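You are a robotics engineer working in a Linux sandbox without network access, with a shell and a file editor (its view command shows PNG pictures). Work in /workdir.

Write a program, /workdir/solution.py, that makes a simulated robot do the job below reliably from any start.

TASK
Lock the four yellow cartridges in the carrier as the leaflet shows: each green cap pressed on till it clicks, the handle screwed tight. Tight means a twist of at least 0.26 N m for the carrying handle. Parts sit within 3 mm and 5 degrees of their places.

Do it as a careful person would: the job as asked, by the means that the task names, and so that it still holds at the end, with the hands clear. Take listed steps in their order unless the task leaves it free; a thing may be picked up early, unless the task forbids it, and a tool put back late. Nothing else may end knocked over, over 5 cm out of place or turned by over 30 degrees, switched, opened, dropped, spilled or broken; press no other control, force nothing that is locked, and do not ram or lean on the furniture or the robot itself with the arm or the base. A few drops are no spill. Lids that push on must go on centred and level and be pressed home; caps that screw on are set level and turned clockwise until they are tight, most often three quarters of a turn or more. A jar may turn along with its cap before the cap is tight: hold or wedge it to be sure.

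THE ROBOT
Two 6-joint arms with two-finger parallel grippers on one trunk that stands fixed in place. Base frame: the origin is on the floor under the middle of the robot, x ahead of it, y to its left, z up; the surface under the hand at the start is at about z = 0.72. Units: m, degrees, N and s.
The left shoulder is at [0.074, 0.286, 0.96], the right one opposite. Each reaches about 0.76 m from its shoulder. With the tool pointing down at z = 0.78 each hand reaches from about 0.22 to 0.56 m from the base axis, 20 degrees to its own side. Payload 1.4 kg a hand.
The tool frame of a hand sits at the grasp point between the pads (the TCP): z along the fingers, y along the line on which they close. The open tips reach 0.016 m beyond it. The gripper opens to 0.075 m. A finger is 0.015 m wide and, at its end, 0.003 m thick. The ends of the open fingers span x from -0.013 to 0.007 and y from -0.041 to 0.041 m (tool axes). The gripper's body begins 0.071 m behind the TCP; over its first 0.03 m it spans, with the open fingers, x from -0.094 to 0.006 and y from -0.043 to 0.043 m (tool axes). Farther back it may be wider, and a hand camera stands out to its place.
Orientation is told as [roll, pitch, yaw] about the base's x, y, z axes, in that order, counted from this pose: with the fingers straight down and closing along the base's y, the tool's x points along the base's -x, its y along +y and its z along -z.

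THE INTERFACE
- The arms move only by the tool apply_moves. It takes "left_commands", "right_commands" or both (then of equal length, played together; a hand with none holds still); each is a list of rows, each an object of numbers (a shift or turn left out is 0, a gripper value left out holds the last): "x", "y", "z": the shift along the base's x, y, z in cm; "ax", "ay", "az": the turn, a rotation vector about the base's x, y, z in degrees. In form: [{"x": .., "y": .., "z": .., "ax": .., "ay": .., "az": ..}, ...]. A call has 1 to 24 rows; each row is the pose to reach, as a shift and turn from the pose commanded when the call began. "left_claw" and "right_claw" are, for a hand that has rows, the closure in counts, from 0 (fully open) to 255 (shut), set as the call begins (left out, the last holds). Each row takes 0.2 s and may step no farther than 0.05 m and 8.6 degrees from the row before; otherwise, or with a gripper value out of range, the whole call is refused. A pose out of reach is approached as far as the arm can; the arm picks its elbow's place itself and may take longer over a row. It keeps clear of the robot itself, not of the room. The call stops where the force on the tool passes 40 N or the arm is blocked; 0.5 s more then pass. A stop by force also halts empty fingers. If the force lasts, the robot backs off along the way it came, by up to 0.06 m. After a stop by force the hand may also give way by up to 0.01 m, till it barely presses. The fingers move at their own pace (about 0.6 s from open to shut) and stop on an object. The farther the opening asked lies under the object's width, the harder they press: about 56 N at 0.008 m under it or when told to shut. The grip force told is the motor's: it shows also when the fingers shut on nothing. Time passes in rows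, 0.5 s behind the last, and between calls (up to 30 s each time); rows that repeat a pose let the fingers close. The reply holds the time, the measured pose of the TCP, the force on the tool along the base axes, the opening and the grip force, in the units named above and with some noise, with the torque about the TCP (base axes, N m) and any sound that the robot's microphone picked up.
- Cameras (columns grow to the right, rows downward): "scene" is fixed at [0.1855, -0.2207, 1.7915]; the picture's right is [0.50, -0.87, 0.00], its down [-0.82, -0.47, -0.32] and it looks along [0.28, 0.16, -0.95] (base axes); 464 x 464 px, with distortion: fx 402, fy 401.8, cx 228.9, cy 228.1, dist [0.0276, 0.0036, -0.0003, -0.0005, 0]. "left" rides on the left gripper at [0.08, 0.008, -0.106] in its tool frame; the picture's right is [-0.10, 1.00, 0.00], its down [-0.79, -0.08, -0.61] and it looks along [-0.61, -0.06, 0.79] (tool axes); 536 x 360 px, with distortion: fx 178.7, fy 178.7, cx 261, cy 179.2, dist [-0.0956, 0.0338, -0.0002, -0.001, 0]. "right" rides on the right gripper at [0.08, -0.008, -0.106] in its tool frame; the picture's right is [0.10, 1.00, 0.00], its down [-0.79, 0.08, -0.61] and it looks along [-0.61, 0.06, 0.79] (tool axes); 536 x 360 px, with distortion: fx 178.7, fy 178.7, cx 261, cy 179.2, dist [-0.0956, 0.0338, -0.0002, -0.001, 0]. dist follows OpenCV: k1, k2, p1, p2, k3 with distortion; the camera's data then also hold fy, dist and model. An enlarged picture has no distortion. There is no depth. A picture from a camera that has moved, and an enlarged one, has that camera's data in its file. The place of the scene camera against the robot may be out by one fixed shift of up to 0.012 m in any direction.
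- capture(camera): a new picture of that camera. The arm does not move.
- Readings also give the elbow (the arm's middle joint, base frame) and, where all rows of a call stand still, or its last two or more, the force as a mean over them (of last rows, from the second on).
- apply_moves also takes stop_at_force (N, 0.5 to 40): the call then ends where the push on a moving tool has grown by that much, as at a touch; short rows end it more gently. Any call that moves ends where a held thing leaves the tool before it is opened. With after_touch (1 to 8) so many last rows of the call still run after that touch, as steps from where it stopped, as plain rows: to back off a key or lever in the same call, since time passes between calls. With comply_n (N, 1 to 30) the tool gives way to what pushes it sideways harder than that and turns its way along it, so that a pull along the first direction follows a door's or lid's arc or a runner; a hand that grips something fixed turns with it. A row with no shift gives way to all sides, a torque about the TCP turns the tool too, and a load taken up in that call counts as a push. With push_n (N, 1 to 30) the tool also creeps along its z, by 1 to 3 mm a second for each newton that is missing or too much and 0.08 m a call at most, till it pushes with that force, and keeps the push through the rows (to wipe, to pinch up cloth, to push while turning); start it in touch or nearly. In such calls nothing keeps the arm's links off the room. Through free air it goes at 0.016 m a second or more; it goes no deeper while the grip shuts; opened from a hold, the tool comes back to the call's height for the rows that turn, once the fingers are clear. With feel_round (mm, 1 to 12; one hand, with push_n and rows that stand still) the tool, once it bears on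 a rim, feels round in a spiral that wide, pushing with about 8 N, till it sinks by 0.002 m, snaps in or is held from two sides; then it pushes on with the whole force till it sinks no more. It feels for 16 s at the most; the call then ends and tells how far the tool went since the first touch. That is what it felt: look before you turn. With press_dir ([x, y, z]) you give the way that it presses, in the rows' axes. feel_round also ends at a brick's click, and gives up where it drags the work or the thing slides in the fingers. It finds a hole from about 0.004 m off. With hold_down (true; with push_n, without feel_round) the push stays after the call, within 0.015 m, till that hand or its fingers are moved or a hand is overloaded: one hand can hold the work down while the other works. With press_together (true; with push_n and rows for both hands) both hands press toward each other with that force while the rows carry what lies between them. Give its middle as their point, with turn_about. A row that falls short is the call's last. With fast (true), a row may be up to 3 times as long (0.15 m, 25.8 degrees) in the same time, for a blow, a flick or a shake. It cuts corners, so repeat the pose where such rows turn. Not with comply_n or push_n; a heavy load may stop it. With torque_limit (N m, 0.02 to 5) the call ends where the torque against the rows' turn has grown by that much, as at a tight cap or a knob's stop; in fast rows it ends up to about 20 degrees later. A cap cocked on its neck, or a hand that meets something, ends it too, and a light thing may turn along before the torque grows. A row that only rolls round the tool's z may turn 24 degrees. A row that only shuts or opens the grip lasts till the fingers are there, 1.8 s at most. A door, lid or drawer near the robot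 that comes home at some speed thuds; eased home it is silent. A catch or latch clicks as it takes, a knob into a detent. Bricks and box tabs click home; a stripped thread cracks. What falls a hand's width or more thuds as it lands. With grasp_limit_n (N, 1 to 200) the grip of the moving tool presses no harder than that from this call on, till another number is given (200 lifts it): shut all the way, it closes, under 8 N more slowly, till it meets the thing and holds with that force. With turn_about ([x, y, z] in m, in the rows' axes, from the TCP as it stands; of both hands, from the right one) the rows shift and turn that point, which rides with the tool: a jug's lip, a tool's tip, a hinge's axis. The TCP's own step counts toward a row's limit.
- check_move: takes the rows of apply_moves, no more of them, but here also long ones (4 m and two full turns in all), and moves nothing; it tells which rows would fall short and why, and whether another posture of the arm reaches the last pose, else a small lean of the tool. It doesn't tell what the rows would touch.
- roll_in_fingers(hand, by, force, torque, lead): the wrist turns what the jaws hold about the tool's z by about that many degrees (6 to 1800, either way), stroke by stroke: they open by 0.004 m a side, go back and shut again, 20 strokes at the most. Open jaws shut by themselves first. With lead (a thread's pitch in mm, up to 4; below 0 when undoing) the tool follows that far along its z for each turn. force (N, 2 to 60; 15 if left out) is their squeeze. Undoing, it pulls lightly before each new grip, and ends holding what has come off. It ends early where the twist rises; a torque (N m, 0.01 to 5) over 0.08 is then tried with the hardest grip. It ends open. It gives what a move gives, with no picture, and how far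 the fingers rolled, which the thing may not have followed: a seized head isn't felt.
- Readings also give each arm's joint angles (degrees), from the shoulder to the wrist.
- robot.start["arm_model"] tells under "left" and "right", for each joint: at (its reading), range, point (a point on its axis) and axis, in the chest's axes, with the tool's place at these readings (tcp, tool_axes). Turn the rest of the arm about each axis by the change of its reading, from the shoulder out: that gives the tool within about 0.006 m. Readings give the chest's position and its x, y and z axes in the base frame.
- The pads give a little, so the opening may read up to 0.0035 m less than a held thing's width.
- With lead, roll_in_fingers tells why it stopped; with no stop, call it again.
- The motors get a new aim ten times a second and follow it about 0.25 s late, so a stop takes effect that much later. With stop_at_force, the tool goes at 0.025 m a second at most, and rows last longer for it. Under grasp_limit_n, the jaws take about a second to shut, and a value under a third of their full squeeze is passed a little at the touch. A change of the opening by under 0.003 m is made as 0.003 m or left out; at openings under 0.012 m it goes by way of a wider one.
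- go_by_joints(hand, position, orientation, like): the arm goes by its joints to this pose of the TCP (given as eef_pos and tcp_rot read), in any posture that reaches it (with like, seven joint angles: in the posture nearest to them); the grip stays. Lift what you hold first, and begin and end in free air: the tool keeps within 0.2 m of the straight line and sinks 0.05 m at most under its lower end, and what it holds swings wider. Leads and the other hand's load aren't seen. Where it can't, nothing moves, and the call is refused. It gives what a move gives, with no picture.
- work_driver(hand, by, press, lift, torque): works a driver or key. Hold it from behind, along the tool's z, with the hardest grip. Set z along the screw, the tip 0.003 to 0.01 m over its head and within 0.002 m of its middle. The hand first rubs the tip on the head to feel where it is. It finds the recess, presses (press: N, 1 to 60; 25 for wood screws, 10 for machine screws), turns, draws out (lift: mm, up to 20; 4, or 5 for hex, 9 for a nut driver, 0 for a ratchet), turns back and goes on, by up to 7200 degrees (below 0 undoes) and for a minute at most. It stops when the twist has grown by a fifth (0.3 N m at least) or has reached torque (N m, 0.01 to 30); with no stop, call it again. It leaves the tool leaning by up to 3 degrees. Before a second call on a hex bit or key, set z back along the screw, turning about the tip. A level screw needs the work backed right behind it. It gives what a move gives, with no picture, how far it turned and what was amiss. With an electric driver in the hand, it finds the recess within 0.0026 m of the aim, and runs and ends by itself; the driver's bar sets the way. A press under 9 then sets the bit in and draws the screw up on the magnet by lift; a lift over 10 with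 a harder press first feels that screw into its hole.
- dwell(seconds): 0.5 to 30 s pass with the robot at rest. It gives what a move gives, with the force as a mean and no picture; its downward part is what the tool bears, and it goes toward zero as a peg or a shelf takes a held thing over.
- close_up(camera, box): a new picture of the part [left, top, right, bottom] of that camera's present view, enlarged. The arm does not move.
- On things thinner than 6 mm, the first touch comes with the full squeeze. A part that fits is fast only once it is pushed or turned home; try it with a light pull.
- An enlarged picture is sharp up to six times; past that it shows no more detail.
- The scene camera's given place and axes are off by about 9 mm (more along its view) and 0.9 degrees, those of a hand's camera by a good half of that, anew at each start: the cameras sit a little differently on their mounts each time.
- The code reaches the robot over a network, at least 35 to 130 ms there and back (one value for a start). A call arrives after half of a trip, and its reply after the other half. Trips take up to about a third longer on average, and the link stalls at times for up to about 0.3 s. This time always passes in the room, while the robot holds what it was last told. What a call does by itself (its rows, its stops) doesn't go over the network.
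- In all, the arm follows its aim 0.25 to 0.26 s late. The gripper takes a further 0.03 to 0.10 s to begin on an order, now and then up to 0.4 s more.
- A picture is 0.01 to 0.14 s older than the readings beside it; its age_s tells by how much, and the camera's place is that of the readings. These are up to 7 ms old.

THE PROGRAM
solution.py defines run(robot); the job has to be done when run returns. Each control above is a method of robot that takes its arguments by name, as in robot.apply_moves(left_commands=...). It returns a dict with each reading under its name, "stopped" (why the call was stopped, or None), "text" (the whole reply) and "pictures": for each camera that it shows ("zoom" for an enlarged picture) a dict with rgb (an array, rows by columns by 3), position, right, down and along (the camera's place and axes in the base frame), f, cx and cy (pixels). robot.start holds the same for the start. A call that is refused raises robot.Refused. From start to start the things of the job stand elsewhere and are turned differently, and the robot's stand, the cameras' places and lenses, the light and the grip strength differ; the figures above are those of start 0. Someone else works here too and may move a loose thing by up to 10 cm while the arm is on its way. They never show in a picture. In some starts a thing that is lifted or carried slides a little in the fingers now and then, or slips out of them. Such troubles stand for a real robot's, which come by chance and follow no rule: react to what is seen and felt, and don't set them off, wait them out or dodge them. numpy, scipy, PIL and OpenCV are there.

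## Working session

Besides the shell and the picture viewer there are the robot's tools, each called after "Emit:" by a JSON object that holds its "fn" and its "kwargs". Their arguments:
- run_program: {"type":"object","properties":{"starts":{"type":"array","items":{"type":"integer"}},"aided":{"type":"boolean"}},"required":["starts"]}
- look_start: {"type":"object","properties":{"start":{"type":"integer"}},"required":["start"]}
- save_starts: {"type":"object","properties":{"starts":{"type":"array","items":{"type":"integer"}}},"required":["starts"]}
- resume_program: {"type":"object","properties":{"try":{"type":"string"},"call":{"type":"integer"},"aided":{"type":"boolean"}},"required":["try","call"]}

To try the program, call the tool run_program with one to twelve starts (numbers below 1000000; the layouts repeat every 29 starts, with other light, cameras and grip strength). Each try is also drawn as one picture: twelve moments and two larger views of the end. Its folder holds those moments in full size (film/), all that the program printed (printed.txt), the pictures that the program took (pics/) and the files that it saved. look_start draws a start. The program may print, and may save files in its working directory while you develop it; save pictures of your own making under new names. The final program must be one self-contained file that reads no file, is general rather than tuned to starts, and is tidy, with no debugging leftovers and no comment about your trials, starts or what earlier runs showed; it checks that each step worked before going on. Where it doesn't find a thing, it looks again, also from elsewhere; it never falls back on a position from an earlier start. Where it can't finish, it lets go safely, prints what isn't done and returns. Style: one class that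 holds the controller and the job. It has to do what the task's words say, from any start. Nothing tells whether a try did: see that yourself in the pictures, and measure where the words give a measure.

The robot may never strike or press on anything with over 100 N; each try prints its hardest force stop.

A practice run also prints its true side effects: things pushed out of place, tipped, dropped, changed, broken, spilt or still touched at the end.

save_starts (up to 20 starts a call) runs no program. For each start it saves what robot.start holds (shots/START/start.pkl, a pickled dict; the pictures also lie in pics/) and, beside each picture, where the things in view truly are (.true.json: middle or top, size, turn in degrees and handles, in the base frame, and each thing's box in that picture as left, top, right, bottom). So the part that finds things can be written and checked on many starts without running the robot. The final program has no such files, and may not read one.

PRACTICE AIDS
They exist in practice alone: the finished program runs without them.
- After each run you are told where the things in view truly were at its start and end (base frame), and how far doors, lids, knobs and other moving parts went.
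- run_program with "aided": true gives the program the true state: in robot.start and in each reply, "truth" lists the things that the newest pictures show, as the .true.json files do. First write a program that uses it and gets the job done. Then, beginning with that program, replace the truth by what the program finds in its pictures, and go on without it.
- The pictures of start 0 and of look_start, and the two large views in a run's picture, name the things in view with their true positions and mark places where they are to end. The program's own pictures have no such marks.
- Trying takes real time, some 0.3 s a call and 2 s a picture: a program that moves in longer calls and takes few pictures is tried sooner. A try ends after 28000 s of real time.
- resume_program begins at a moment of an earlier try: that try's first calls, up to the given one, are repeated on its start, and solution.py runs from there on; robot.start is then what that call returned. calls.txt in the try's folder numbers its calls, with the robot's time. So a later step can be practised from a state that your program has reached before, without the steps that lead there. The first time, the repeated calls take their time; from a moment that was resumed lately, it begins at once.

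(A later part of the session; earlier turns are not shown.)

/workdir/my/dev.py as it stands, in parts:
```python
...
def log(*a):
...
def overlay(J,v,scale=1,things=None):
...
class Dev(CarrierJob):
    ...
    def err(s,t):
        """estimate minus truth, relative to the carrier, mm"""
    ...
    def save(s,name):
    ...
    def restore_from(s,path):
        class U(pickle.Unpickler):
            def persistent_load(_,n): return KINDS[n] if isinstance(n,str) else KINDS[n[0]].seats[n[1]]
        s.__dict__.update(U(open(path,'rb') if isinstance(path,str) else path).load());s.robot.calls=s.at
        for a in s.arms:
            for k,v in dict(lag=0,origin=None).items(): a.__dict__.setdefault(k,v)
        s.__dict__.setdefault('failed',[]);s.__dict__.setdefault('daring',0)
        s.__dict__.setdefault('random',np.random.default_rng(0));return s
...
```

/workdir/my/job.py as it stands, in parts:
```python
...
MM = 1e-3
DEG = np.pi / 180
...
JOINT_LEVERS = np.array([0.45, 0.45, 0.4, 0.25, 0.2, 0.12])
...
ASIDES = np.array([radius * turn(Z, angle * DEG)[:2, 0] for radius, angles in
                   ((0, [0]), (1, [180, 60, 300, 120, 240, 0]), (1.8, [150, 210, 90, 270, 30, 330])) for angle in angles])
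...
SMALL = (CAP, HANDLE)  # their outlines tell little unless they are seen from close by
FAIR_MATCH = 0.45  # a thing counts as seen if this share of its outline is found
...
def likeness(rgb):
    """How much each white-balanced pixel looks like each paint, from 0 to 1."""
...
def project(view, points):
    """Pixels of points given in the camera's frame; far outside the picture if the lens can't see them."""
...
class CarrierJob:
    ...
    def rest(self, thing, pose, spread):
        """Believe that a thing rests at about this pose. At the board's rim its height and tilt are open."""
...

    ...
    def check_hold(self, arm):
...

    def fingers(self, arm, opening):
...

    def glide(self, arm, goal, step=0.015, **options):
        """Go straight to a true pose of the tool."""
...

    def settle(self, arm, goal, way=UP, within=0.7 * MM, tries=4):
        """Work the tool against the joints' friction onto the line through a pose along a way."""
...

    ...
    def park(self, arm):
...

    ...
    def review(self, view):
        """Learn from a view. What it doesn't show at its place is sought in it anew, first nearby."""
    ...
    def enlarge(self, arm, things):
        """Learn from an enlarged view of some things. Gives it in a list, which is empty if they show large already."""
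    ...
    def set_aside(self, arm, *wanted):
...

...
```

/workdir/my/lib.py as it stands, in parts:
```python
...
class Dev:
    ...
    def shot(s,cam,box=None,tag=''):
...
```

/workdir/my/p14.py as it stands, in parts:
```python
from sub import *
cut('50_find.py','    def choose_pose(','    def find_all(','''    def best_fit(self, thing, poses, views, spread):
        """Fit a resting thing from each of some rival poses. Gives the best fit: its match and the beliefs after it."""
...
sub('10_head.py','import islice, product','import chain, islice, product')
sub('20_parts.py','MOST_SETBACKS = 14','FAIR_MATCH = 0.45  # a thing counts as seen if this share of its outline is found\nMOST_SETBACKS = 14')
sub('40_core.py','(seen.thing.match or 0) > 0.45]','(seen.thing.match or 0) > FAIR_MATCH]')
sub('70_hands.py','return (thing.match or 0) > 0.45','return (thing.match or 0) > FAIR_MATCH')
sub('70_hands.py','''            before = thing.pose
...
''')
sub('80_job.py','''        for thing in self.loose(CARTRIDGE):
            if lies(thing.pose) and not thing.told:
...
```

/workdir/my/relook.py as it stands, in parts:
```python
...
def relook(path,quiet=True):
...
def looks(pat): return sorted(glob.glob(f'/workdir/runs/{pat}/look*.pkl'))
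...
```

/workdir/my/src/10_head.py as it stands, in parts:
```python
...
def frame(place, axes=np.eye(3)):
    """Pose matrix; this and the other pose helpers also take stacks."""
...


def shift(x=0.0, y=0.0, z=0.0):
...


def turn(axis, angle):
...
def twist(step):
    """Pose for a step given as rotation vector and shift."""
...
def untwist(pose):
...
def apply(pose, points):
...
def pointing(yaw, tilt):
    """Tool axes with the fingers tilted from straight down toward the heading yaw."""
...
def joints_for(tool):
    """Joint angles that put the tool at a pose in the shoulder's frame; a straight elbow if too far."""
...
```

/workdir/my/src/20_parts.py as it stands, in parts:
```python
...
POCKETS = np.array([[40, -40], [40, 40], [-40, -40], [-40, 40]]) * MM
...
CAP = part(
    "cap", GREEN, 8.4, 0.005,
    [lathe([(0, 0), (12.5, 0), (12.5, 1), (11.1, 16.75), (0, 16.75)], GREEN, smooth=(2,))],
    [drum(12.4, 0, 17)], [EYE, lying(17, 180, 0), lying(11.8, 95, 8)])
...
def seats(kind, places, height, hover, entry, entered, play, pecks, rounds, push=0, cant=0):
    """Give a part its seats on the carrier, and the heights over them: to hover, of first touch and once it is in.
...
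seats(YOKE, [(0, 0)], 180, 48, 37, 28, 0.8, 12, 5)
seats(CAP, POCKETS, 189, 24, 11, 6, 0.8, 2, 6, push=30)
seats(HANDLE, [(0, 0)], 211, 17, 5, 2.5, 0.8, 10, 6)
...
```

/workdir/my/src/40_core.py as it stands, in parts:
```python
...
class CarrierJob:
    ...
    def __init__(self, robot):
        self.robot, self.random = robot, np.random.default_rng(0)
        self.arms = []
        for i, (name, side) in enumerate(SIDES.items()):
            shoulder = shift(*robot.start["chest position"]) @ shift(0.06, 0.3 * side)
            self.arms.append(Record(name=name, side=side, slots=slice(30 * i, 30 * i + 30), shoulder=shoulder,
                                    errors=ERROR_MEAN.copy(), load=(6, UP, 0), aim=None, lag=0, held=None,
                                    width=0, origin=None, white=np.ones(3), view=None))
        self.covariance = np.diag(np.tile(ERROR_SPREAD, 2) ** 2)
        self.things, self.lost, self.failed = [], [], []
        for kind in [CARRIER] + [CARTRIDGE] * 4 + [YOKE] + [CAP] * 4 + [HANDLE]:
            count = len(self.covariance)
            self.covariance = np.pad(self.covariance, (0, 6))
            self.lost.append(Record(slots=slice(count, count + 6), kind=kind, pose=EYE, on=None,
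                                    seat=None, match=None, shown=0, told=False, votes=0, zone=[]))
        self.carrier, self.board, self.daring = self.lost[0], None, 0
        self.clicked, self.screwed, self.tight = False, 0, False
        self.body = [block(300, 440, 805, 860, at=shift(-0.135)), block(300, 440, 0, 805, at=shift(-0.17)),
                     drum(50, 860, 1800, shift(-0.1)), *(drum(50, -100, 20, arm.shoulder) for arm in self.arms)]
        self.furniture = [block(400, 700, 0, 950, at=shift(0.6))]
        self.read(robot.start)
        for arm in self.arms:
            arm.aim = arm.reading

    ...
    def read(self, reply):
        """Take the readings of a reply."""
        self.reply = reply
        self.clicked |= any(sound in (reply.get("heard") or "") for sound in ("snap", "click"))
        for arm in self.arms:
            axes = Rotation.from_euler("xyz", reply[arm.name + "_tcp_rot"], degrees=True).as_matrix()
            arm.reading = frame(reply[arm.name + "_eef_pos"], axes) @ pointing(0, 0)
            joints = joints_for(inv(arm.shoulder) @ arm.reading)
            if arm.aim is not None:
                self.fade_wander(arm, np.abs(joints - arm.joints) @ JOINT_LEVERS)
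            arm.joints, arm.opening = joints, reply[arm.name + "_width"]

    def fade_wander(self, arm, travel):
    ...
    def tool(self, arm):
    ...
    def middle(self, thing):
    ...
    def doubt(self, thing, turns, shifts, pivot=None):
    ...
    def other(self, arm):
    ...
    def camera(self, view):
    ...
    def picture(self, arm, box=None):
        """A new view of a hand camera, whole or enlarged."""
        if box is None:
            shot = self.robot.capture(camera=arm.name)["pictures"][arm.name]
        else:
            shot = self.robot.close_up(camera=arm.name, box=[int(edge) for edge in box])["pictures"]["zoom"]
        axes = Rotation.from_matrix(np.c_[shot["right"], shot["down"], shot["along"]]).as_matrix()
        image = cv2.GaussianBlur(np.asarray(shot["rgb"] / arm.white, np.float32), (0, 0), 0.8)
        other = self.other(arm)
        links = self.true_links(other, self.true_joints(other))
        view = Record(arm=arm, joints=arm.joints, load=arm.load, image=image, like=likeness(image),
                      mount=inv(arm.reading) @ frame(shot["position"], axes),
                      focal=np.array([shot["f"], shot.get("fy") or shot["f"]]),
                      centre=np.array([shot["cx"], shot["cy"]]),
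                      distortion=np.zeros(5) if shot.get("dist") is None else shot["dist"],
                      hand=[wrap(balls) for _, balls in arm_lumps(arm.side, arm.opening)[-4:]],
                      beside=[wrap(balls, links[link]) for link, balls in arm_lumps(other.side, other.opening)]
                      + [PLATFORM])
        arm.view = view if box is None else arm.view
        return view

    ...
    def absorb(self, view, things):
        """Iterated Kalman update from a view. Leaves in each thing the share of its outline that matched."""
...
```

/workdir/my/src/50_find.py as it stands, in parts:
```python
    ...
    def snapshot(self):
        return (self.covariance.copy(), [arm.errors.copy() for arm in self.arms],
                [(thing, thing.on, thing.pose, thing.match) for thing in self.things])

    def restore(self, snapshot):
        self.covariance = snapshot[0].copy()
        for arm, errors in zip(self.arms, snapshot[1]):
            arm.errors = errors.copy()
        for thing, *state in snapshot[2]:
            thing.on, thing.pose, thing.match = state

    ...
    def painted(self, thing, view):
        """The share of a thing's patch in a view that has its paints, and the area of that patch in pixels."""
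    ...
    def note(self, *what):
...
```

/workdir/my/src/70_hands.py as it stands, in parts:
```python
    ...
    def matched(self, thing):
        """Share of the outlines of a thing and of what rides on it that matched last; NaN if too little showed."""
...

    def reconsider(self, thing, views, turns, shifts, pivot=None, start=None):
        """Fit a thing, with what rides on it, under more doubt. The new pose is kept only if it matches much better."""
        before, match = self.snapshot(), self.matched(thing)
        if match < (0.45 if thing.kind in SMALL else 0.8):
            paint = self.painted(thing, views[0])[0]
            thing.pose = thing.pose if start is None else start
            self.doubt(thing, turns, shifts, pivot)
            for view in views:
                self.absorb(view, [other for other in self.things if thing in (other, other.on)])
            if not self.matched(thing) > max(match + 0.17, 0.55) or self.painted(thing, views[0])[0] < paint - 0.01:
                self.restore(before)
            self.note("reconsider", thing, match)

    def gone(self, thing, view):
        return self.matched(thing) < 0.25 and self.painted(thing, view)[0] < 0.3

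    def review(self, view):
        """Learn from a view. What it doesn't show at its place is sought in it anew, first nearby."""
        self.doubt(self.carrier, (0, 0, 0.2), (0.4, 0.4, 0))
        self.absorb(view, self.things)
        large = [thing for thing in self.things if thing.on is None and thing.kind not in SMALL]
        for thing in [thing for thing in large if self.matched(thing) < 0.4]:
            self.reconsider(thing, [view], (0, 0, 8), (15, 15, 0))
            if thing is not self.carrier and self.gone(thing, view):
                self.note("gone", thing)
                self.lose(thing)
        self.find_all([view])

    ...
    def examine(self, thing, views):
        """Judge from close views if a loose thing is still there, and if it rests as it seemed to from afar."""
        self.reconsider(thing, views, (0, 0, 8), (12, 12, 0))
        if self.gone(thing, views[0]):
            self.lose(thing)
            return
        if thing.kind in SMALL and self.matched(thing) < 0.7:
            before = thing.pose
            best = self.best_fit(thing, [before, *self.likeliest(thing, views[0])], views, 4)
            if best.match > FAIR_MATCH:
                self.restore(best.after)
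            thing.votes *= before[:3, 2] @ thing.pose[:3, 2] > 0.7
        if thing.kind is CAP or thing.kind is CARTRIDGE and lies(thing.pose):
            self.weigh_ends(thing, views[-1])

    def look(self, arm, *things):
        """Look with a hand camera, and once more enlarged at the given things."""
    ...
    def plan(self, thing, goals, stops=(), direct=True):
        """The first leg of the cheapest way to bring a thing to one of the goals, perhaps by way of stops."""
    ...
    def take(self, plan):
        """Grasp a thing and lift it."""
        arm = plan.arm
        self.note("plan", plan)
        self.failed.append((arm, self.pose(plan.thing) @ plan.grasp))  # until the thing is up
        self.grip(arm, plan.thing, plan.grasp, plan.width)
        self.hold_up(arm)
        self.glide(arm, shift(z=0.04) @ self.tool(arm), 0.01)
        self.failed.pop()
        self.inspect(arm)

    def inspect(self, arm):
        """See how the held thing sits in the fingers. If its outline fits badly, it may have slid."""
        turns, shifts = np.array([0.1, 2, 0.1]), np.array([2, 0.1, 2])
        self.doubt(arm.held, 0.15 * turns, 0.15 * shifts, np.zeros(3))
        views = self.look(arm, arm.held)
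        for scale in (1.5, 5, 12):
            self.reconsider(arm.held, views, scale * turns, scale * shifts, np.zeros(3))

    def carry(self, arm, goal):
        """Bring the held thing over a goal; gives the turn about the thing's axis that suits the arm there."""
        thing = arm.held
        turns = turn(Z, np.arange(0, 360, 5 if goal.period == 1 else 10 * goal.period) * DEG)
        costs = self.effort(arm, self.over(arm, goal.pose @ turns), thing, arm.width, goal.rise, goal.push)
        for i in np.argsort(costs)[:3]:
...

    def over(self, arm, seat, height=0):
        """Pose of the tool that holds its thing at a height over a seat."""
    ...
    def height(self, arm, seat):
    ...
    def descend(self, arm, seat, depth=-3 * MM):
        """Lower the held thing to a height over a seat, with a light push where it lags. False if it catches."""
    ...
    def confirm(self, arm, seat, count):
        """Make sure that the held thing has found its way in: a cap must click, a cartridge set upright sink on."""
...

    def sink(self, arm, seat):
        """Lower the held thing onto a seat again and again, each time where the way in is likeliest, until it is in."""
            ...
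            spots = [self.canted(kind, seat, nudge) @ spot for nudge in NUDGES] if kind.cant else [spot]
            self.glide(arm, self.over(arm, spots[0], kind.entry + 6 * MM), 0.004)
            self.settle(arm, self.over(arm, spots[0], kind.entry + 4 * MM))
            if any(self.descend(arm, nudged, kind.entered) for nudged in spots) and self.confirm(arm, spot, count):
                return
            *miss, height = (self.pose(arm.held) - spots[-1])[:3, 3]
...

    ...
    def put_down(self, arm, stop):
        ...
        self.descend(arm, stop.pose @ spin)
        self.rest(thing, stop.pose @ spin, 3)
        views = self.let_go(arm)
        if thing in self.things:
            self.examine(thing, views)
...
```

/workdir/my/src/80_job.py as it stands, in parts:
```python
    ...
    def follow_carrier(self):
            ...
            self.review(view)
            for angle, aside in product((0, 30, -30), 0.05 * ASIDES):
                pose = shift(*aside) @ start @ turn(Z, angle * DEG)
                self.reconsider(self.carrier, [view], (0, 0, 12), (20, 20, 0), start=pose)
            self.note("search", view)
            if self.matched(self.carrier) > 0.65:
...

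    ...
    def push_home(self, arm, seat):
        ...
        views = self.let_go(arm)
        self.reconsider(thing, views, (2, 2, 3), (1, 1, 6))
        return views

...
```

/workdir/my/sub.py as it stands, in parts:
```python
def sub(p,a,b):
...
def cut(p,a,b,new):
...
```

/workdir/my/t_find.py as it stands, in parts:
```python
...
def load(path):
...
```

View /workdir/my/a.png

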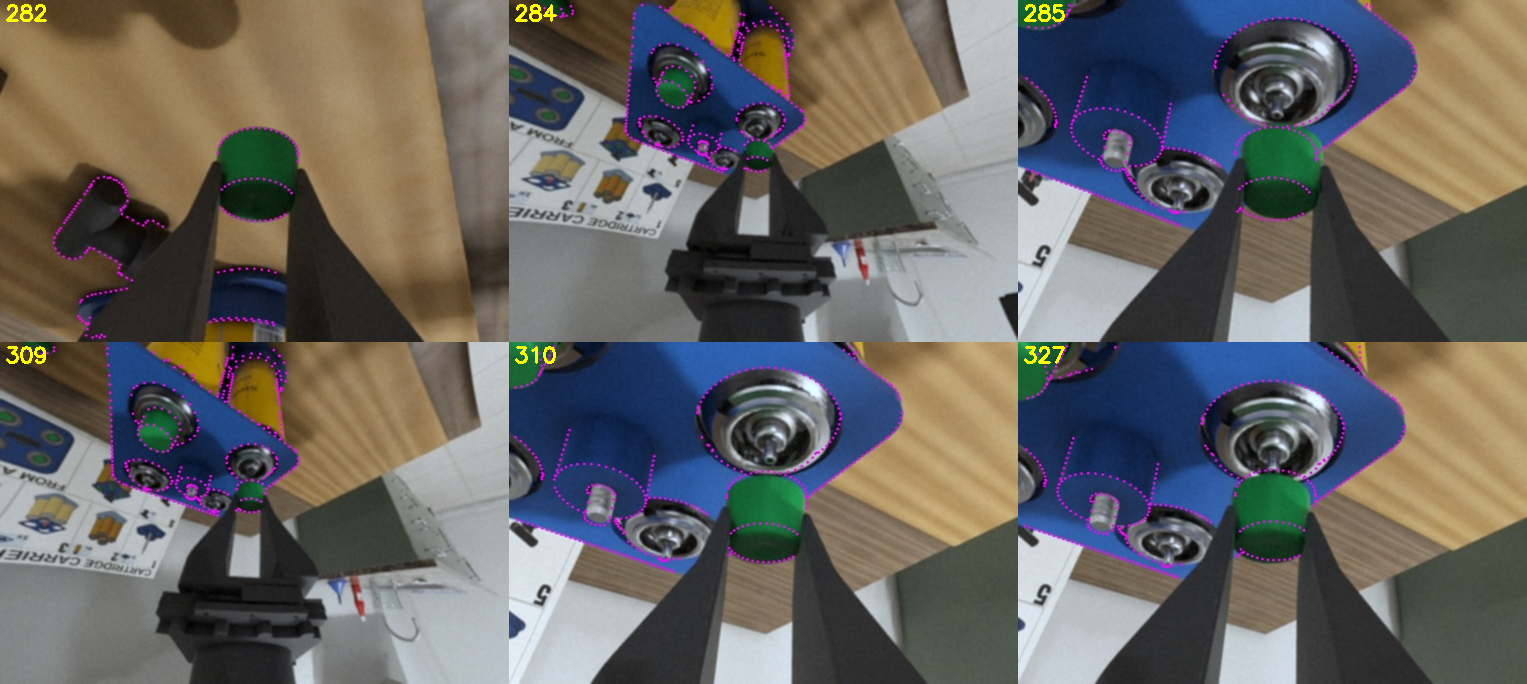

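```bash
cd /workdir/my; cat > p15.py <<'EOF'
from sub import *
cut('70_hands.py','    def reconsider(','    def gone(','''    def reconsider(self, thing, views, trials, pivot=None):
        """Fit a thing, with what rides on it, anew in trials, each a start and its doubts. Only a much better fit is kept."""
        before = best = self.snapshot()
        match, small = self.matched(thing), thing.kind in SMALL
        if match < (FAIR_MATCH if small else 0.8):
            wanted, paint = max(match + 0.17, 0.55), self.painted(thing, views[0])[0] + (0.02 if small else -0.01)
            for thing.pose, turns, shifts in trials:
                self.doubt(thing, turns, shifts, pivot)
                for view in views:
                    self.absorb(view, [other for other in self.things if thing in (other, other.on)])
                if self.matched(thing) > wanted and self.painted(thing, views[0])[0] > paint:
                    best, wanted = self.snapshot(), self.matched(thing) + 0.08
                self.restore(before)
                if wanted > 0.9:
                    break
            self.restore(best)
            self.note("reconsider", thing, match)

''')
sub('50_find.py','thing.pose, thing.match) for thing','thing.pose, thing.match, thing.shown) for thing')
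sub('50_find.py','thing.on, thing.pose, thing.match = state','thing.on, thing.pose, thing.match, thing.shown = state')
sub('70_hands.py','self.reconsider(thing, [view], (0, 0, 8), (15, 15, 0))','self.reconsider(thing, [view], [(thing.pose, (0, 0, 8), (15, 15, 0))])')
sub('70_hands.py','self.reconsider(thing, views, (0, 0, 8), (12, 12, 0))','self.reconsider(thing, views, [(thing.pose, (0, 0, 8), (12, 12, 0))])')
sub('80_job.py','self.reconsider(thing, views, (2, 2, 3), (1, 1, 6))','self.reconsider(thing, views, [(thing.pose, (2, 2, 3), (1, 1, 6))])')
sub('80_job.py','''            for angle, aside in product((0, 30, -30), 0.05 * ASIDES):
                pose = shift(*aside) @ start @ turn(Z, angle * DEG)
                self.reconsider(self.carrier, [view], (0, 0, 12), (20, 20, 0), start=pose)
''','''            self.reconsider(self.carrier, [view], [(shift(*aside) @ start @ turn(Z, angle * DEG), (0, 0, 12), (20, 20, 0))
                                                   for angle, aside in product((0, 30, -30), 0.05 * ASIDES)])
''')
cut('70_hands.py','    def inspect(','    def carry(','''    def inspect(self, arm):
        """See how the held thing sits in the fingers. If its outline fits badly, it may have slid or swung."""
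        thing, turns, shifts = arm.held, np.array([0.1, 2, 0.1]), np.array([2, 0.1, 2])
        self.doubt(thing, 0.15 * turns, 0.15 * shifts, np.zeros(3))
        views = self.look(arm, thing)
        down = -self.tool(arm)[2, :3] * [1, 0, 1] * thing.kind.middle[2]
        trials = [(thing.pose, scale * turns, scale * shifts) for scale in (1.5, 5, 12)]
        trials += [(frame(share * down) @ thing.pose, 1.5 * turns, 2 * shifts) for share in (0.15, 0.3, 0.45, 0.6)]
        self.reconsider(thing, views, trials, np.zeros(3))

''')
EOF
python3 p15.py && python3 build.py; cat > t_slide.py <<'EOF'
"""held looks replayed through inspect, with the belief slid upward by d mm"""
from relook import *
import re,collections
dev.log=lambda *a:None
def go(f,d,swing=0):
    J,arm,things=relook(f)
    if not things or things[0] is not arm.held: return None
    t=arm.held;up=J.tool(arm)[2,:3]*[1,0,1];t.pose=turn(Y,swing*DEG)@frame(up*d*MM)@t.pose
    try: J.inspect(arm)
    except KeyError: return None
    return t.kind.name,J.matched(t),t.pose,J.err(t),t.kind
if __name__=='__main__':
  if sys.argv[1]=='one':
    for n in sys.argv[3:]: r=go(f'/workdir/runs/{sys.argv[2]}/look{int(n):04d}.pkl',0);print(n,r[0],round(r[1],2),r[3])
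  else:
    res=collections.defaultdict(list)
    for f in looks(sys.argv[1])[int(sys.argv[2])::int(sys.argv[3])]:
        r0=go(f,0)
        if r0 is None: continue
        for d,sw in {'cartridge':[(4,0),(10,0),(22,0),(38,0),(5,8)],'yoke plate':[(2,0),(5,0),(8,0),(3,8)],'cap':[(1.5,0),(3,0),(5,0),(2,12)],'handle':[(3,0),(6,0),(12,0),(3,15)]}[r0[0]]:
            r=go(f,d,sw)
            if r: res[r0[0],d,sw].append(norm((r[2]-r0[2])[:3,3])*1000)
    for k,v in sorted(res.items()): print(k,len(v),np.quantile(v,[.5,.75,.9,1]).round(1))
EOF
export OMP_NUM_THREADS=1; python3 t_slide.py one 040_start31 39 42 60;  python3 t_slide.py one 040_start41 285 310 327; time (python3 t_slide.py '040_start4*' 0 5 > /tmp/s1.txt & python3 t_slide.py '039_start3[4-7]' 1 5 > /tmp/s2.txt; wait; cat /tmp/s1.txt /tmp/s2.txt)
```

```text
1990 lines
39 cartridge 0.88 err[-0.6 -1.2  2.3] true[-55.  148.    2.5] tilt 1.5/2 yaw 52.0
42 cartridge 0.89 err[ 0.4 -0.2  0.5] true[46.  60.  30.5] tilt 1.1/1 yaw 38.0
60 cartridge 0.81 err[-0.2 -0.2 -0.3] true[44.  52.  30.5] tilt 3.8/5 yaw 35.0
285 cap 0.87 err[-1.7 -0.3  1.4] true[-40.  39. 217.] tilt 2.3/1 yaw -90.0
310 cap 0.8 err[-2.9 -0.5  1.2] true[-35.  42. 211.] tilt 0.5/3 yaw -88.0
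327 cap 0.51 err[-2.9  0.3  1.2] true[-38.  41. 208.] tilt 0.3/0 yaw -85.0
('cap', 1.5, 0) 17 [1.  1.1 1.2 1.2]
('cap', 2, 12) 17 [4.1 4.4 4.7 4.9]
('cap', 3, 0) 17 [1.9 2.2 2.3 3. ]
('cap', 5, 0) 17 [2.8 3.4 3.5 3.6]
('cartridge', 4, 0) 18 [1.  2.9 4.  4.2]
('cartridge', 5, 8) 18 [1.  2.  2.5 9.8]
('cartridge', 10, 0) 18 [ 1.3  4.3 10.  10.3]
('cartridge', 22, 0) 18 [0.8 1.1 2.9 5. ]
('cartridge', 38, 0) 18 [ 0.8  2.   3.  31.8]
('handle', 3, 0) 3 [2.  2.1 2.3 2.3]
('handle', 3, 15) 3 [1.6 5.7 8.2 9.8]
('handle', 6, 0) 3 [0.4 2.5 3.8 4.6]
('handle', 12, 0) 3 [2.8 3.1 3.2 3.3]
('yoke plate', 2, 0) 5 [0.7 0.7 0.7 0.7]
('yoke plate', 3, 8) 5 [0.2 0.5 0.8 1. ]
('yoke plate', 5, 0) 5 [0.5 1.6 1.7 1.7]
('yoke plate', 8, 0) 5 [0.6 1.4 1.6 1.8]
('cap', 1.5, 0) 10 [0.9 1.2 1.3 1.5]
('cap', 2, 12) 10 [4.2 4.3 4.6 4.6]
('cap', 3, 0) 10 [2.  2.2 2.5 3. ]
('cap', 5, 0) 10 [2.9 3.3 3.6 4.7]
('cartridge', 4, 0) 8 [3.9 4.1 5.8 9.8]
('cartridge', 5, 8) 8 [ 2.3  5.6 10.8 13.4]
('cartridge', 10, 0) 8 [ 2.2  9.8 10.2 10.3]
('cartridge', 22, 0) 8 [2.1 3.4 5.3 8.3]
('cartridge', 38, 0) 8 [1.9 3.5 4.4 5.9]
('handle', 3, 0) 4 [1.4 2.  2.  2.1]
('handle', 3, 15) 4 [3.9 6.6 8.6 9.9]
('handle', 6, 0) 4 [1.4 2.8 3.8 4.5]
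('handle', 12, 0) 4 [ 2.8  6.5  9.9 12.1]
('yoke plate', 2, 0) 2 [0.4 0.5 0.6 0.7]
('yoke plate', 3, 8) 2 [0.2 0.3 0.3 0.4]
('yoke plate', 5, 0) 2 [0.2 0.3 0.4 0.4]
('yoke plate', 8, 0) 2 [0.3 0.4 0.4 0.4]
real	1m13.172s
user	1m59.491s
sys	0m0.301s
```

```bash
cd /workdir/my; cat > t_c41.py <<'EOF'
from relook import *
dev.log=lambda *a:None
def camrel(J,v,t): return (inv(J.camera(v)[0])@J.pose(t))
ims=[]
for n in sys.argv[2:]:
    J,arm,things=relook(f'/workdir/runs/{sys.argv[1]}/look{int(n):04d}.pkl');t=things[0]
    v=J.picture(arm);a=camrel(J,v,t);m0=arm.errors[MOUNT].copy();h0=t.pose[:3,3]*1000
    J.review(v);b=camrel(J,v,t);m1=t.match
    z=J.enlarge(arm,things);c=camrel(J,v,t)
    print(n,'cam before',a[:3,3]*1000,'wide',b[:3,3]*1000,round(m1 or 0,2),'zoom',c[:3,3]*1000,round(t.match,2),'mount',np.r_[m0[:3]/DEG,m0[3:]*1000],np.r_[arm.errors[MOUNT][:3]/DEG,arm.errors[MOUNT][3:]*1000],'hand',h0,t.pose[:3,3]*1000)
    im=overlay(J,z[0],3,[t]);p=project(z[0],apply(camrel(J,z[0],t),CAP.middle))[0]*3;x,y=p.astype(int);ims.append(im[y-220:y+220,x-220:x+220])
cv2.imwrite('a.png',np.hstack(ims)[...,::-1])
EOF
OMP_NUM_THREADS=1 python3 t_c41.py 040_start41 282 285 310 327
```

```text
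282 cam before [  2.  -19.9 152.6] wide [  1.9 -19.9 152.6] 1.0 zoom [  2.  -19.9 152.4] 1.0 mount [-0.3  0.1 -0.4 -1.6  0.4 -4.7] [-0.3  0.1 -0.4 -1.6  0.3 -4.7] hand [ 3.8  0.  22.4] [ 4.  -0.  22.2]
285 cam before [  0.1 -19.1 152.2] wide [  0.1 -19.4 152.2] 0.67 zoom [  0.1 -19.4 152.2] 0.33 mount [-0.3  0.1 -0.4 -1.6  0.3 -4.7] [-0.3  0.1 -0.4 -1.6  0.3 -4.7] hand [ 4.  -0.  22.2] [ 4.3  0.  22.3]
310 cam before [  2.6 -21.  147.1] wide [  2.5 -20.7 147. ] 0.77 zoom [  2.4 -20.3 147.8] 0.73 mount [-0.3  0.1 -0.4 -1.8  0.3 -4.7] [-0.3  0.1 -0.4 -1.7  0.3 -4.7] hand [ 8.1  0.4 18.4] [ 7.1  0.3 18.6]
327 cam before [  3.5 -20.7 147.6] wide [  3.5 -20.4 147.4] 0.85 zoom [  3.5 -20.4 147.4] 0.45 mount [-0.3  0.1 -0.4 -1.7  0.3 -4.7] [-0.3  0.1 -0.4 -1.7  0.3 -4.7] hand [ 7.1  0.3 18.6] [ 7.   0.3 18.3]
```

View /workdir/my/a.png

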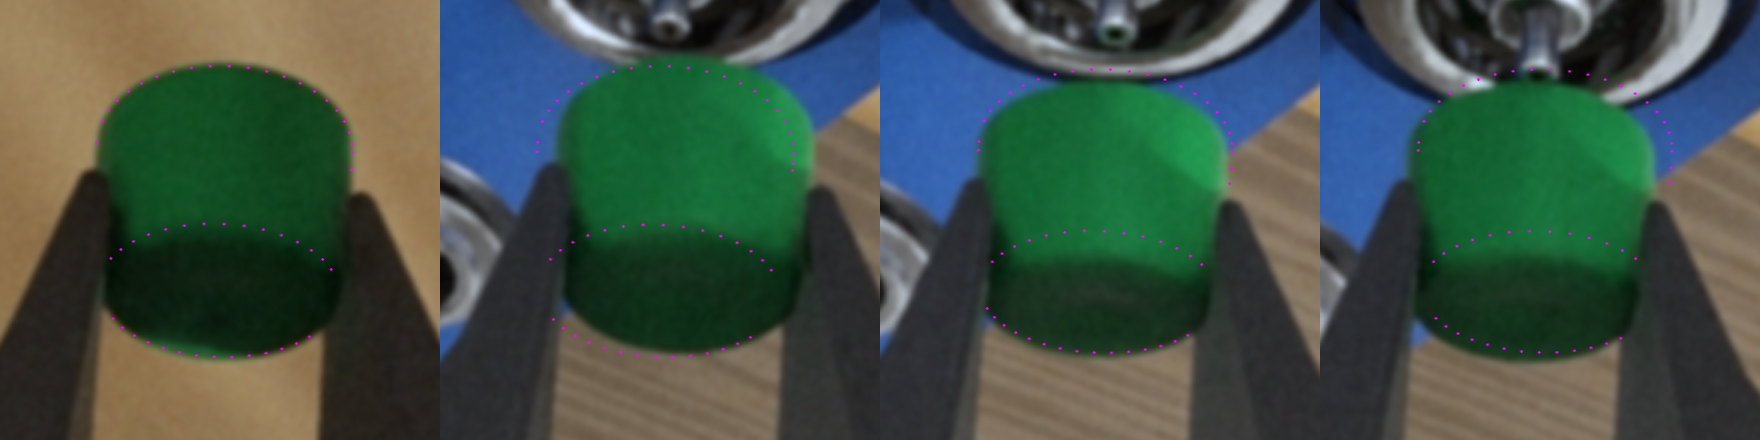

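```bash
cd /workdir/my; cat > t_mnt.py <<'EOF'
from relook import *
L=pickle.load(open('/workdir/runs/040_start41/log.pkl','rb'))
for i in list(range(279,286))+[307,308,309,324,325,326]:
    n,k,o=L[i];print(i+1,n,o.get('time'),o.get('right_eef_pos'),o.get('right_tcp_rot'),o.get('left_eef_pos'),o.get('left_tcp_rot'))
print(L[283][2].keys())
E=[]
for f in looks('040_start41'):
    J,arm,things=relook(f)
    for sh in (J.robot.capture()['pictures'][arm.name],):
        M=inv(arm.reading)@frame(sh['position'],Rotation.from_matrix(np.c_[sh['right'],sh['down'],sh['along']]).as_matrix())
        E.append((arm.name,f[-8:-4],M,sh.get('age_s')))
for name in('left','right'):
    Ms=[e for e in E if e[0]==name]
    if not Ms: continue
    u=np.array([untwist(inv(Ms[0][2])@e[2]) for e in Ms]);u-=np.median(u,0);u[:,:3]/=DEG;u[:,3:]*=1000
    print(name,len(u),u.std(0).round(2).tolist());print([(e[1],x.round(1).tolist()) for e,x in zip(Ms,u) if abs(x[3:]).max()>0.5])
EOF
OMP_NUM_THREADS=1 python3 t_mnt.py
```

```text
280 apply_moves 395.1 [0.2685, -0.2489, 0.7978] [3.7, -21.0, 54.5] [0.2853, 0.3002, 1.0707] [-0.1, -24.5, 0.0]
281 capture None None None None None
282 close_up None None None None None
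283 apply_moves 399.7 [0.3613, 0.0075, 0.9787] [4.5, -20.9, 24.0] [0.2852, 0.3002, 1.0706] [-0.1, -24.5, 0.0]
284 capture None None None None None
285 close_up None None None None None
286 apply_moves 401.8 [0.3628, 0.0126, 0.9629] [4.6, -23.2, 23.8] [0.2852, 0.3002, 1.0706] [-0.1, -24.5, 0.0]
308 apply_moves 430.9 [0.365, 0.0112, 0.9715] [5.1, -22.7, 22.3] [0.2851, 0.3003, 1.0706] [-0.1, -24.6, 0.0]
309 capture None None None None None
310 close_up None None None None None
325 apply_moves 453.6 [0.3619, 0.0111, 0.968] [4.7, -22.7, 23.4] [0.2851, 0.3003, 1.0705] [-0.1, -24.6, 0.0]
326 capture None None None None None
327 close_up None None None None None
dict_keys(['stopped', 'taken', 'truth'])
left 12 [0.04, 0.04, 0.07, 0.29, 0.31, 0.31]
[('0091', [-0.1, -0.0, 0.1, -0.3, 0.9, 0.8]), ('0158', [0.0, 0.1, -0.0, 0.6, 0.2, 0.2])]
right 65 [0.05, 0.07, 0.07, 0.34, 0.25, 0.27]
[('0118', [-0.0, 0.0, 0.0, -0.0, 0.0, 0.5]), ('0285', [0.0, 0.1, 0.1, 1.6, -0.8, 0.3]), ('0327', [-0.0, -0.1, 0.1, -0.8, 0.4, 0.1]), ('0401', [0.0, -0.2, 0.0, -0.6, 0.2, 0.2]), ('0505', [0.1, 0.1, 0.0, -0.1, -0.5, -0.5]), ('0510', [0.1, 0.1, 0.0, 0.2, -0.5, 0.2]), ('0559', [0.0, 0.1, -0.1, 0.1, 0.1, 1.0]), ('0564', [0.0, -0.1, -0.2, -0.7, 0.7, -0.4]), ('0609', [-0.1, -0.1, -0.2, -0.6, 0.2, -0.5])]
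```

```bash
cd /workdir/my; cat > t_mnt2.py <<'EOF'
from relook import *
np.set_printoptions(precision=2)
cam=lambda sh:frame(sh['position'],Rotation.from_matrix(np.c_[sh['right'],sh['down'],sh['along']]).as_matrix())
def mm(u): return np.r_[u[:3]/DEG,u[3:]*1000]
D=[];Ms={'left':[],'right':[]}
for f in looks('040_start4*'):
    st,armname,idx,shots,truth=pickle.load(open(f,'rb'))
    if len(shots)>1: D.append(mm(untwist(inv(cam(shots[0][armname]))@cam(shots[1]['zoom']))))
D=np.abs(np.array(D));print('zoom vs wide',len(D),np.quantile(D,[.5,.9,1],axis=0));print({k:v for k,v in shots[0][armname].items() if k!='rgb'})
for s in sorted(glob.glob('/workdir/shots/*/start.pkl'))[:8]:
    S=pickle.load(open(s,'rb'));o=[]
    for n in('left','right'):
        R=frame(S[n+'_eef_pos'],Rotation.from_euler('xyz',S[n+'_tcp_rot'],degrees=True).as_matrix())@pointing(0,0)
        o+=[mm(untwist(inv(R)@cam(S['pictures'][n])))]
    print(s[15:17],*o)
EOF
OMP_NUM_THREADS=1 python3 t_mnt2.py
```

```text
zoom vs wide 273 [[0.01 0.01 0.01 0.06 0.08 0.05]
 [0.04 0.04 0.04 0.35 0.3  0.18]
 [0.27 0.12 0.15 1.29 1.09 1.56]]
{'position': array([ 0.3 , -0.12,  1.04]), 'right': array([-0.53,  0.84, -0.1 ]), 'down': array([-0.01,  0.11,  0.99]), 'along': array([ 0.85,  0.53, -0.05]), 'f': 178.7, 'cx': 261.0, 'cy': 179.2, 'fy': 178.7, 'dist': array([-0.1 ,  0.03, -0.  , -0.  ,  0.  ]), 'model': 'radial', 'age_s': 0.046}
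0/ [ -28.45  -31.39   91.84   79.53    7.11 -106.58] [ -30.55  -27.66   81.16   79.77   -8.47 -106.7 ]
1/ [ -28.46  -31.27   91.74   78.95    7.71 -106.38] [ -30.6   -27.69   81.05   79.17   -8.03 -106.46]
10 [ -28.44  -31.32   91.76   79.12    8.45 -106.56] [ -30.56  -27.6    81.12   79.51   -7.4  -106.63]
11 [ -28.43  -31.31   91.8    79.19    8.24 -106.4 ] [ -30.54  -27.63   81.17   79.59   -7.4  -106.25]
12 [ -28.37  -31.36   91.86   79.93    7.89 -106.47] [ -30.59  -27.75   81.2    80.12   -7.67 -106.11]
13 [ -28.42  -31.27   91.85   79.01    7.6  -106.64] [ -30.56  -27.71   81.14   79.     -7.85 -106.32]
14 [ -28.42  -31.4    91.7    79.94    7.53 -106.65] [ -30.51  -27.76   80.97   79.67   -7.68 -106.8 ]
15 [ -28.43  -31.29   91.74   79.87    8.19 -106.62] [ -30.58  -27.66   81.11   79.51   -7.42 -106.19]
```

```bash
cd /workdir/my; cat > p16.py <<'EOF'
from sub import *
sub('40_core.py','''            arm.reading = frame(reply[arm.name + "_eef_pos"], axes) @ pointing(0, 0)
            joints = joints_for(inv(arm.shoulder) @ arm.reading)
            if arm.aim is not None:
                self.fade_wander(arm, np.abs(joints - arm.joints) @ JOINT_LEVERS)
            arm.joints, arm.opening = joints, reply[arm.name + "_width"]
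''','''            self.track(arm, frame(reply[arm.name + "_eef_pos"], axes) @ pointing(0, 0))
            arm.opening = reply[arm.name + "_width"]

    def track(self, arm, reading):
        joints = joints_for(inv(arm.shoulder) @ reading)
        if arm.aim is not None:
            self.fade_wander(arm, np.abs(joints - arm.joints) @ JOINT_LEVERS)
        arm.reading, arm.joints = reading, joints
''')
sub('40_core.py','white=np.ones(3), view=None))','white=np.ones(3), mounts=[], view=None))')
sub('40_core.py','''        axes = Rotation.from_matrix(np.c_[shot["right"], shot["down"], shot["along"]]).as_matrix()
''','''        camera = frame(shot["position"], Rotation.from_matrix(np.c_[shot["right"], shot["down"], shot["along"]]).as_matrix())
        arm.mounts += [untwist(inv(arm.reading) @ camera)] if box is None else []
        mount, joints = twist(np.median(arm.mounts, 0)), arm.joints
        self.track(arm, camera @ inv(mount))  # the arm may have crept on since its last move
        arm.lag = arm.lag + joints - arm.joints
''')
sub('40_core.py','''like=likeness(image),
                      mount=inv(arm.reading) @ frame(shot["position"], axes),
''','''like=likeness(image), mount=mount,
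''')
sub('dev.py',"dict(lag=0,origin=None).items()","dict(lag=0,origin=None,mounts=[np.r_[np.array([-28.43,-31.32,91.79] if a.side>0 else [-30.57,-27.68,81.11])*DEG,.0795,.0078*a.side,-.1065]]*9).items()")
EOF
python3 p16.py && python3 build.py; OMP_NUM_THREADS=1 python3 t_c41.py 040_start41 282 285 310 327
```

```text
1996 lines
282 cam before [  1.9 -19.7 153.1] wide [  1.8 -19.9 153.1] 1.0 zoom [  2.  -19.9 152.8] 1.0 mount [-0.3  0.1 -0.4 -1.6  0.4 -4.7] [-0.3  0.1 -0.4 -1.7  0.3 -4.7] hand [ 3.8  0.  22.4] [ 4.2  0.1 22.2]
285 cam before [  1.9 -19.7 152.9] wide [  1.9 -19.8 152.8] 1.0 zoom [  1.9 -20.  152.5] 0.92 mount [-0.3  0.1 -0.4 -1.6  0.3 -4.7] [-0.3  0.1 -0.4 -1.6  0.3 -4.7] hand [ 4.  -0.  22.2] [ 4.3  0.  22. ]
310 cam before [  2.7 -20.5 147.5] wide [  2.7 -20.3 147.7] 1.0 zoom [  2.5 -20.1 148.5] 0.83 mount [-0.3  0.1 -0.4 -1.8  0.3 -4.7] [-0.3  0.1 -0.4 -1.7  0.3 -4.7] hand [ 8.1  0.4 18.4] [ 7.1  0.3 19. ]
327 cam before [  2.6 -19.9 148.1] wide [  2.5 -19.9 148. ] 1.0 zoom [  2.3 -19.6 148.3] 0.95 mount [-0.3  0.1 -0.4 -1.7  0.3 -4.7] [-0.3  0.1 -0.4 -1.7  0.3 -4.7] hand [ 7.1  0.3 18.6] [ 6.8  0.3 18.6]
```

View /workdir/my/a.png

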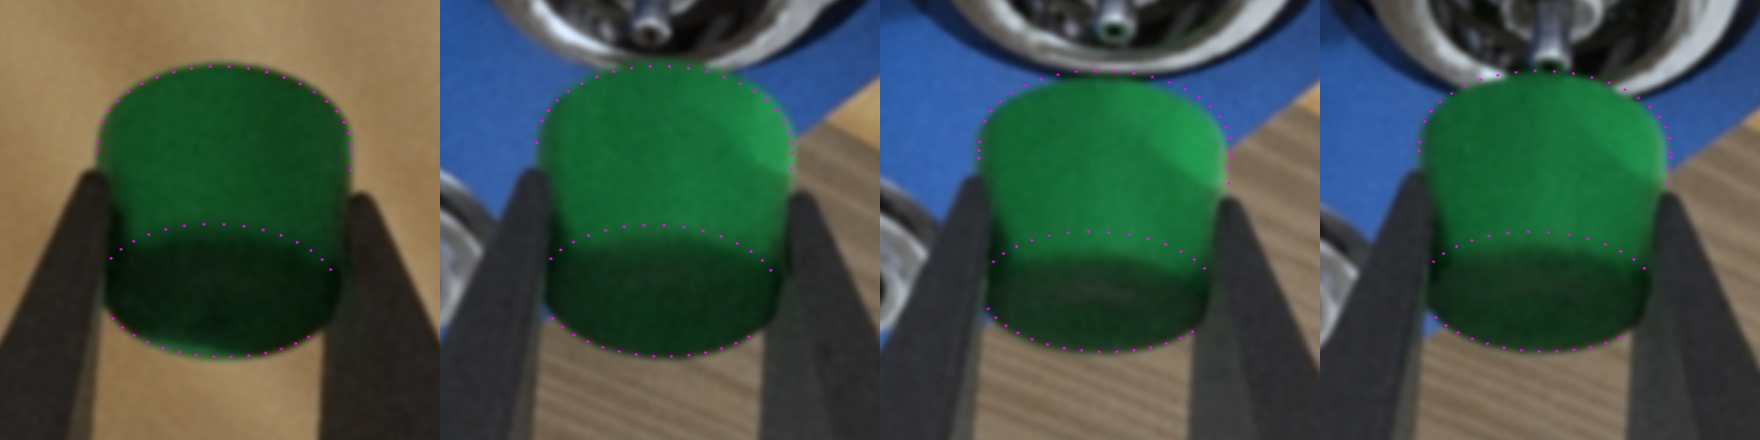

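```bash
cd /workdir/my; cat > p17.py <<'EOF'
from sub import *
sub('70_hands.py','''        self.failed.pop()
        self.inspect(arm)
''','''        self.failed.pop()
        self.inspect(arm)
        if norm((inv(plan.thing.pose) - plan.grasp)[:3, 3]) > 12 * MM:
            self.set_aside(arm, arm.origin)
            raise RuntimeError(f"the {plan.thing.kind.name} slid in the fingers")
''')
sub('70_hands.py','''        thing = arm.held
        turns = turn(Z, np.arange(0, 360, 5 if''','''        thing = arm.held
        self.park(self.other(arm))
        turns = turn(Z, np.arange(0, 360, 5 if''')
sub('70_hands.py','''    def sink(self, arm, seat):''','''    def enter(self, arm, spots):
        """Lower the held thing at one spot after the other until it enters. It gives up on what is too high for a seat."""
        kind = arm.held.kind
        self.glide(arm, self.over(arm, spots[0], kind.entry + 6 * MM), 0.004)
        if self.height(arm, spots[0]) < kind.entry + 16 * MM:
            self.settle(arm, self.over(arm, spots[0], kind.entry + 4 * MM))
            for spot in spots:
                if self.descend(arm, spot, kind.entered):
                    return True
                if self.height(arm, spot) > kind.entry + 5 * MM:
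                    break
        return False

    def sink(self, arm, seat):''')
sub('70_hands.py','''            self.glide(arm, self.over(arm, spots[0], kind.entry + 6 * MM), 0.004)
            self.settle(arm, self.over(arm, spots[0], kind.entry + 4 * MM))
            if any(self.descend(arm, nudged, kind.entered) for nudged in spots) and self.confirm(arm, spot, count):
''','''            if self.enter(arm, spots) and self.confirm(arm, spot, count):
''')
sub('70_hands.py','''        self.rest(thing, stop.pose @ spin, 3)
''','''        self.rest(thing, stop.pose @ spin, 3)
        thing.told = True
''')
sub('20_parts.py','seats(CAP, POCKETS, 189, 24, 11, 6, 0.8, 2, 6, push=30)','seats(CAP, POCKETS, 189, 24, 11, 6, 0.8, 2, 8, push=30)')
EOF
python3 p17.py && python3 build.py; cat > run_hook.py <<'EOF'
"""practice only: opens the fingers in mid carry once, to try the recovery"""
import sys; sys.path.insert(0,'/workdir/my')
from dev import *
DROPS=eval(open('/workdir/my/drops.txt').read())
class Hook(Dev):
    most=12
    def send(s,arm,joints,**o):
        key=int(os.getcwd().split('start')[-1])
        if arm.held and not o and len(joints)>5:
            s.cnt=getattr(s,'cnt',{});n=s.cnt[arm.held.kind.name]=s.cnt.get(arm.held.kind.name,0)+1
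            for name,k,share in DROPS.get(key,[]):
                if name==arm.held.kind.name and k==n:
                    super().send(arm,joints[:max(1,int(len(joints)*share))]);log('HOOK SETBACK drop',name,s.pose(arm.held)[:3,3]*1000)
                    s.fingers(arm,arm.width+0.012);s.fingers(arm,0);s.check_hold(arm)
                    joints=joints[int(len(joints)*share):]
        return super().send(arm,joints,**o)
def run(robot):
    J=Hook(robot)
    try: J.run()
    finally: J.save('end')
EOF
echo "{}" > drops.txt; cp run_all.py ../solution.py; OMP_NUM_THREADS=1 python3 dry.py 0 2>&1 | tail -5
```

```text
2012 lines
0 car:l0.5/50 car:r0.5/50 car:l0.1/30 car:l10.0/130>90 car:l3.2/70 yok:r0.9/25 cap:r1.8/15 cap:r1.9/20 cap:r2.3/30 cap:r3.0/40 han:r3.8/60 r50 ok 25s routes fail [0, 0, 0] 3s
```

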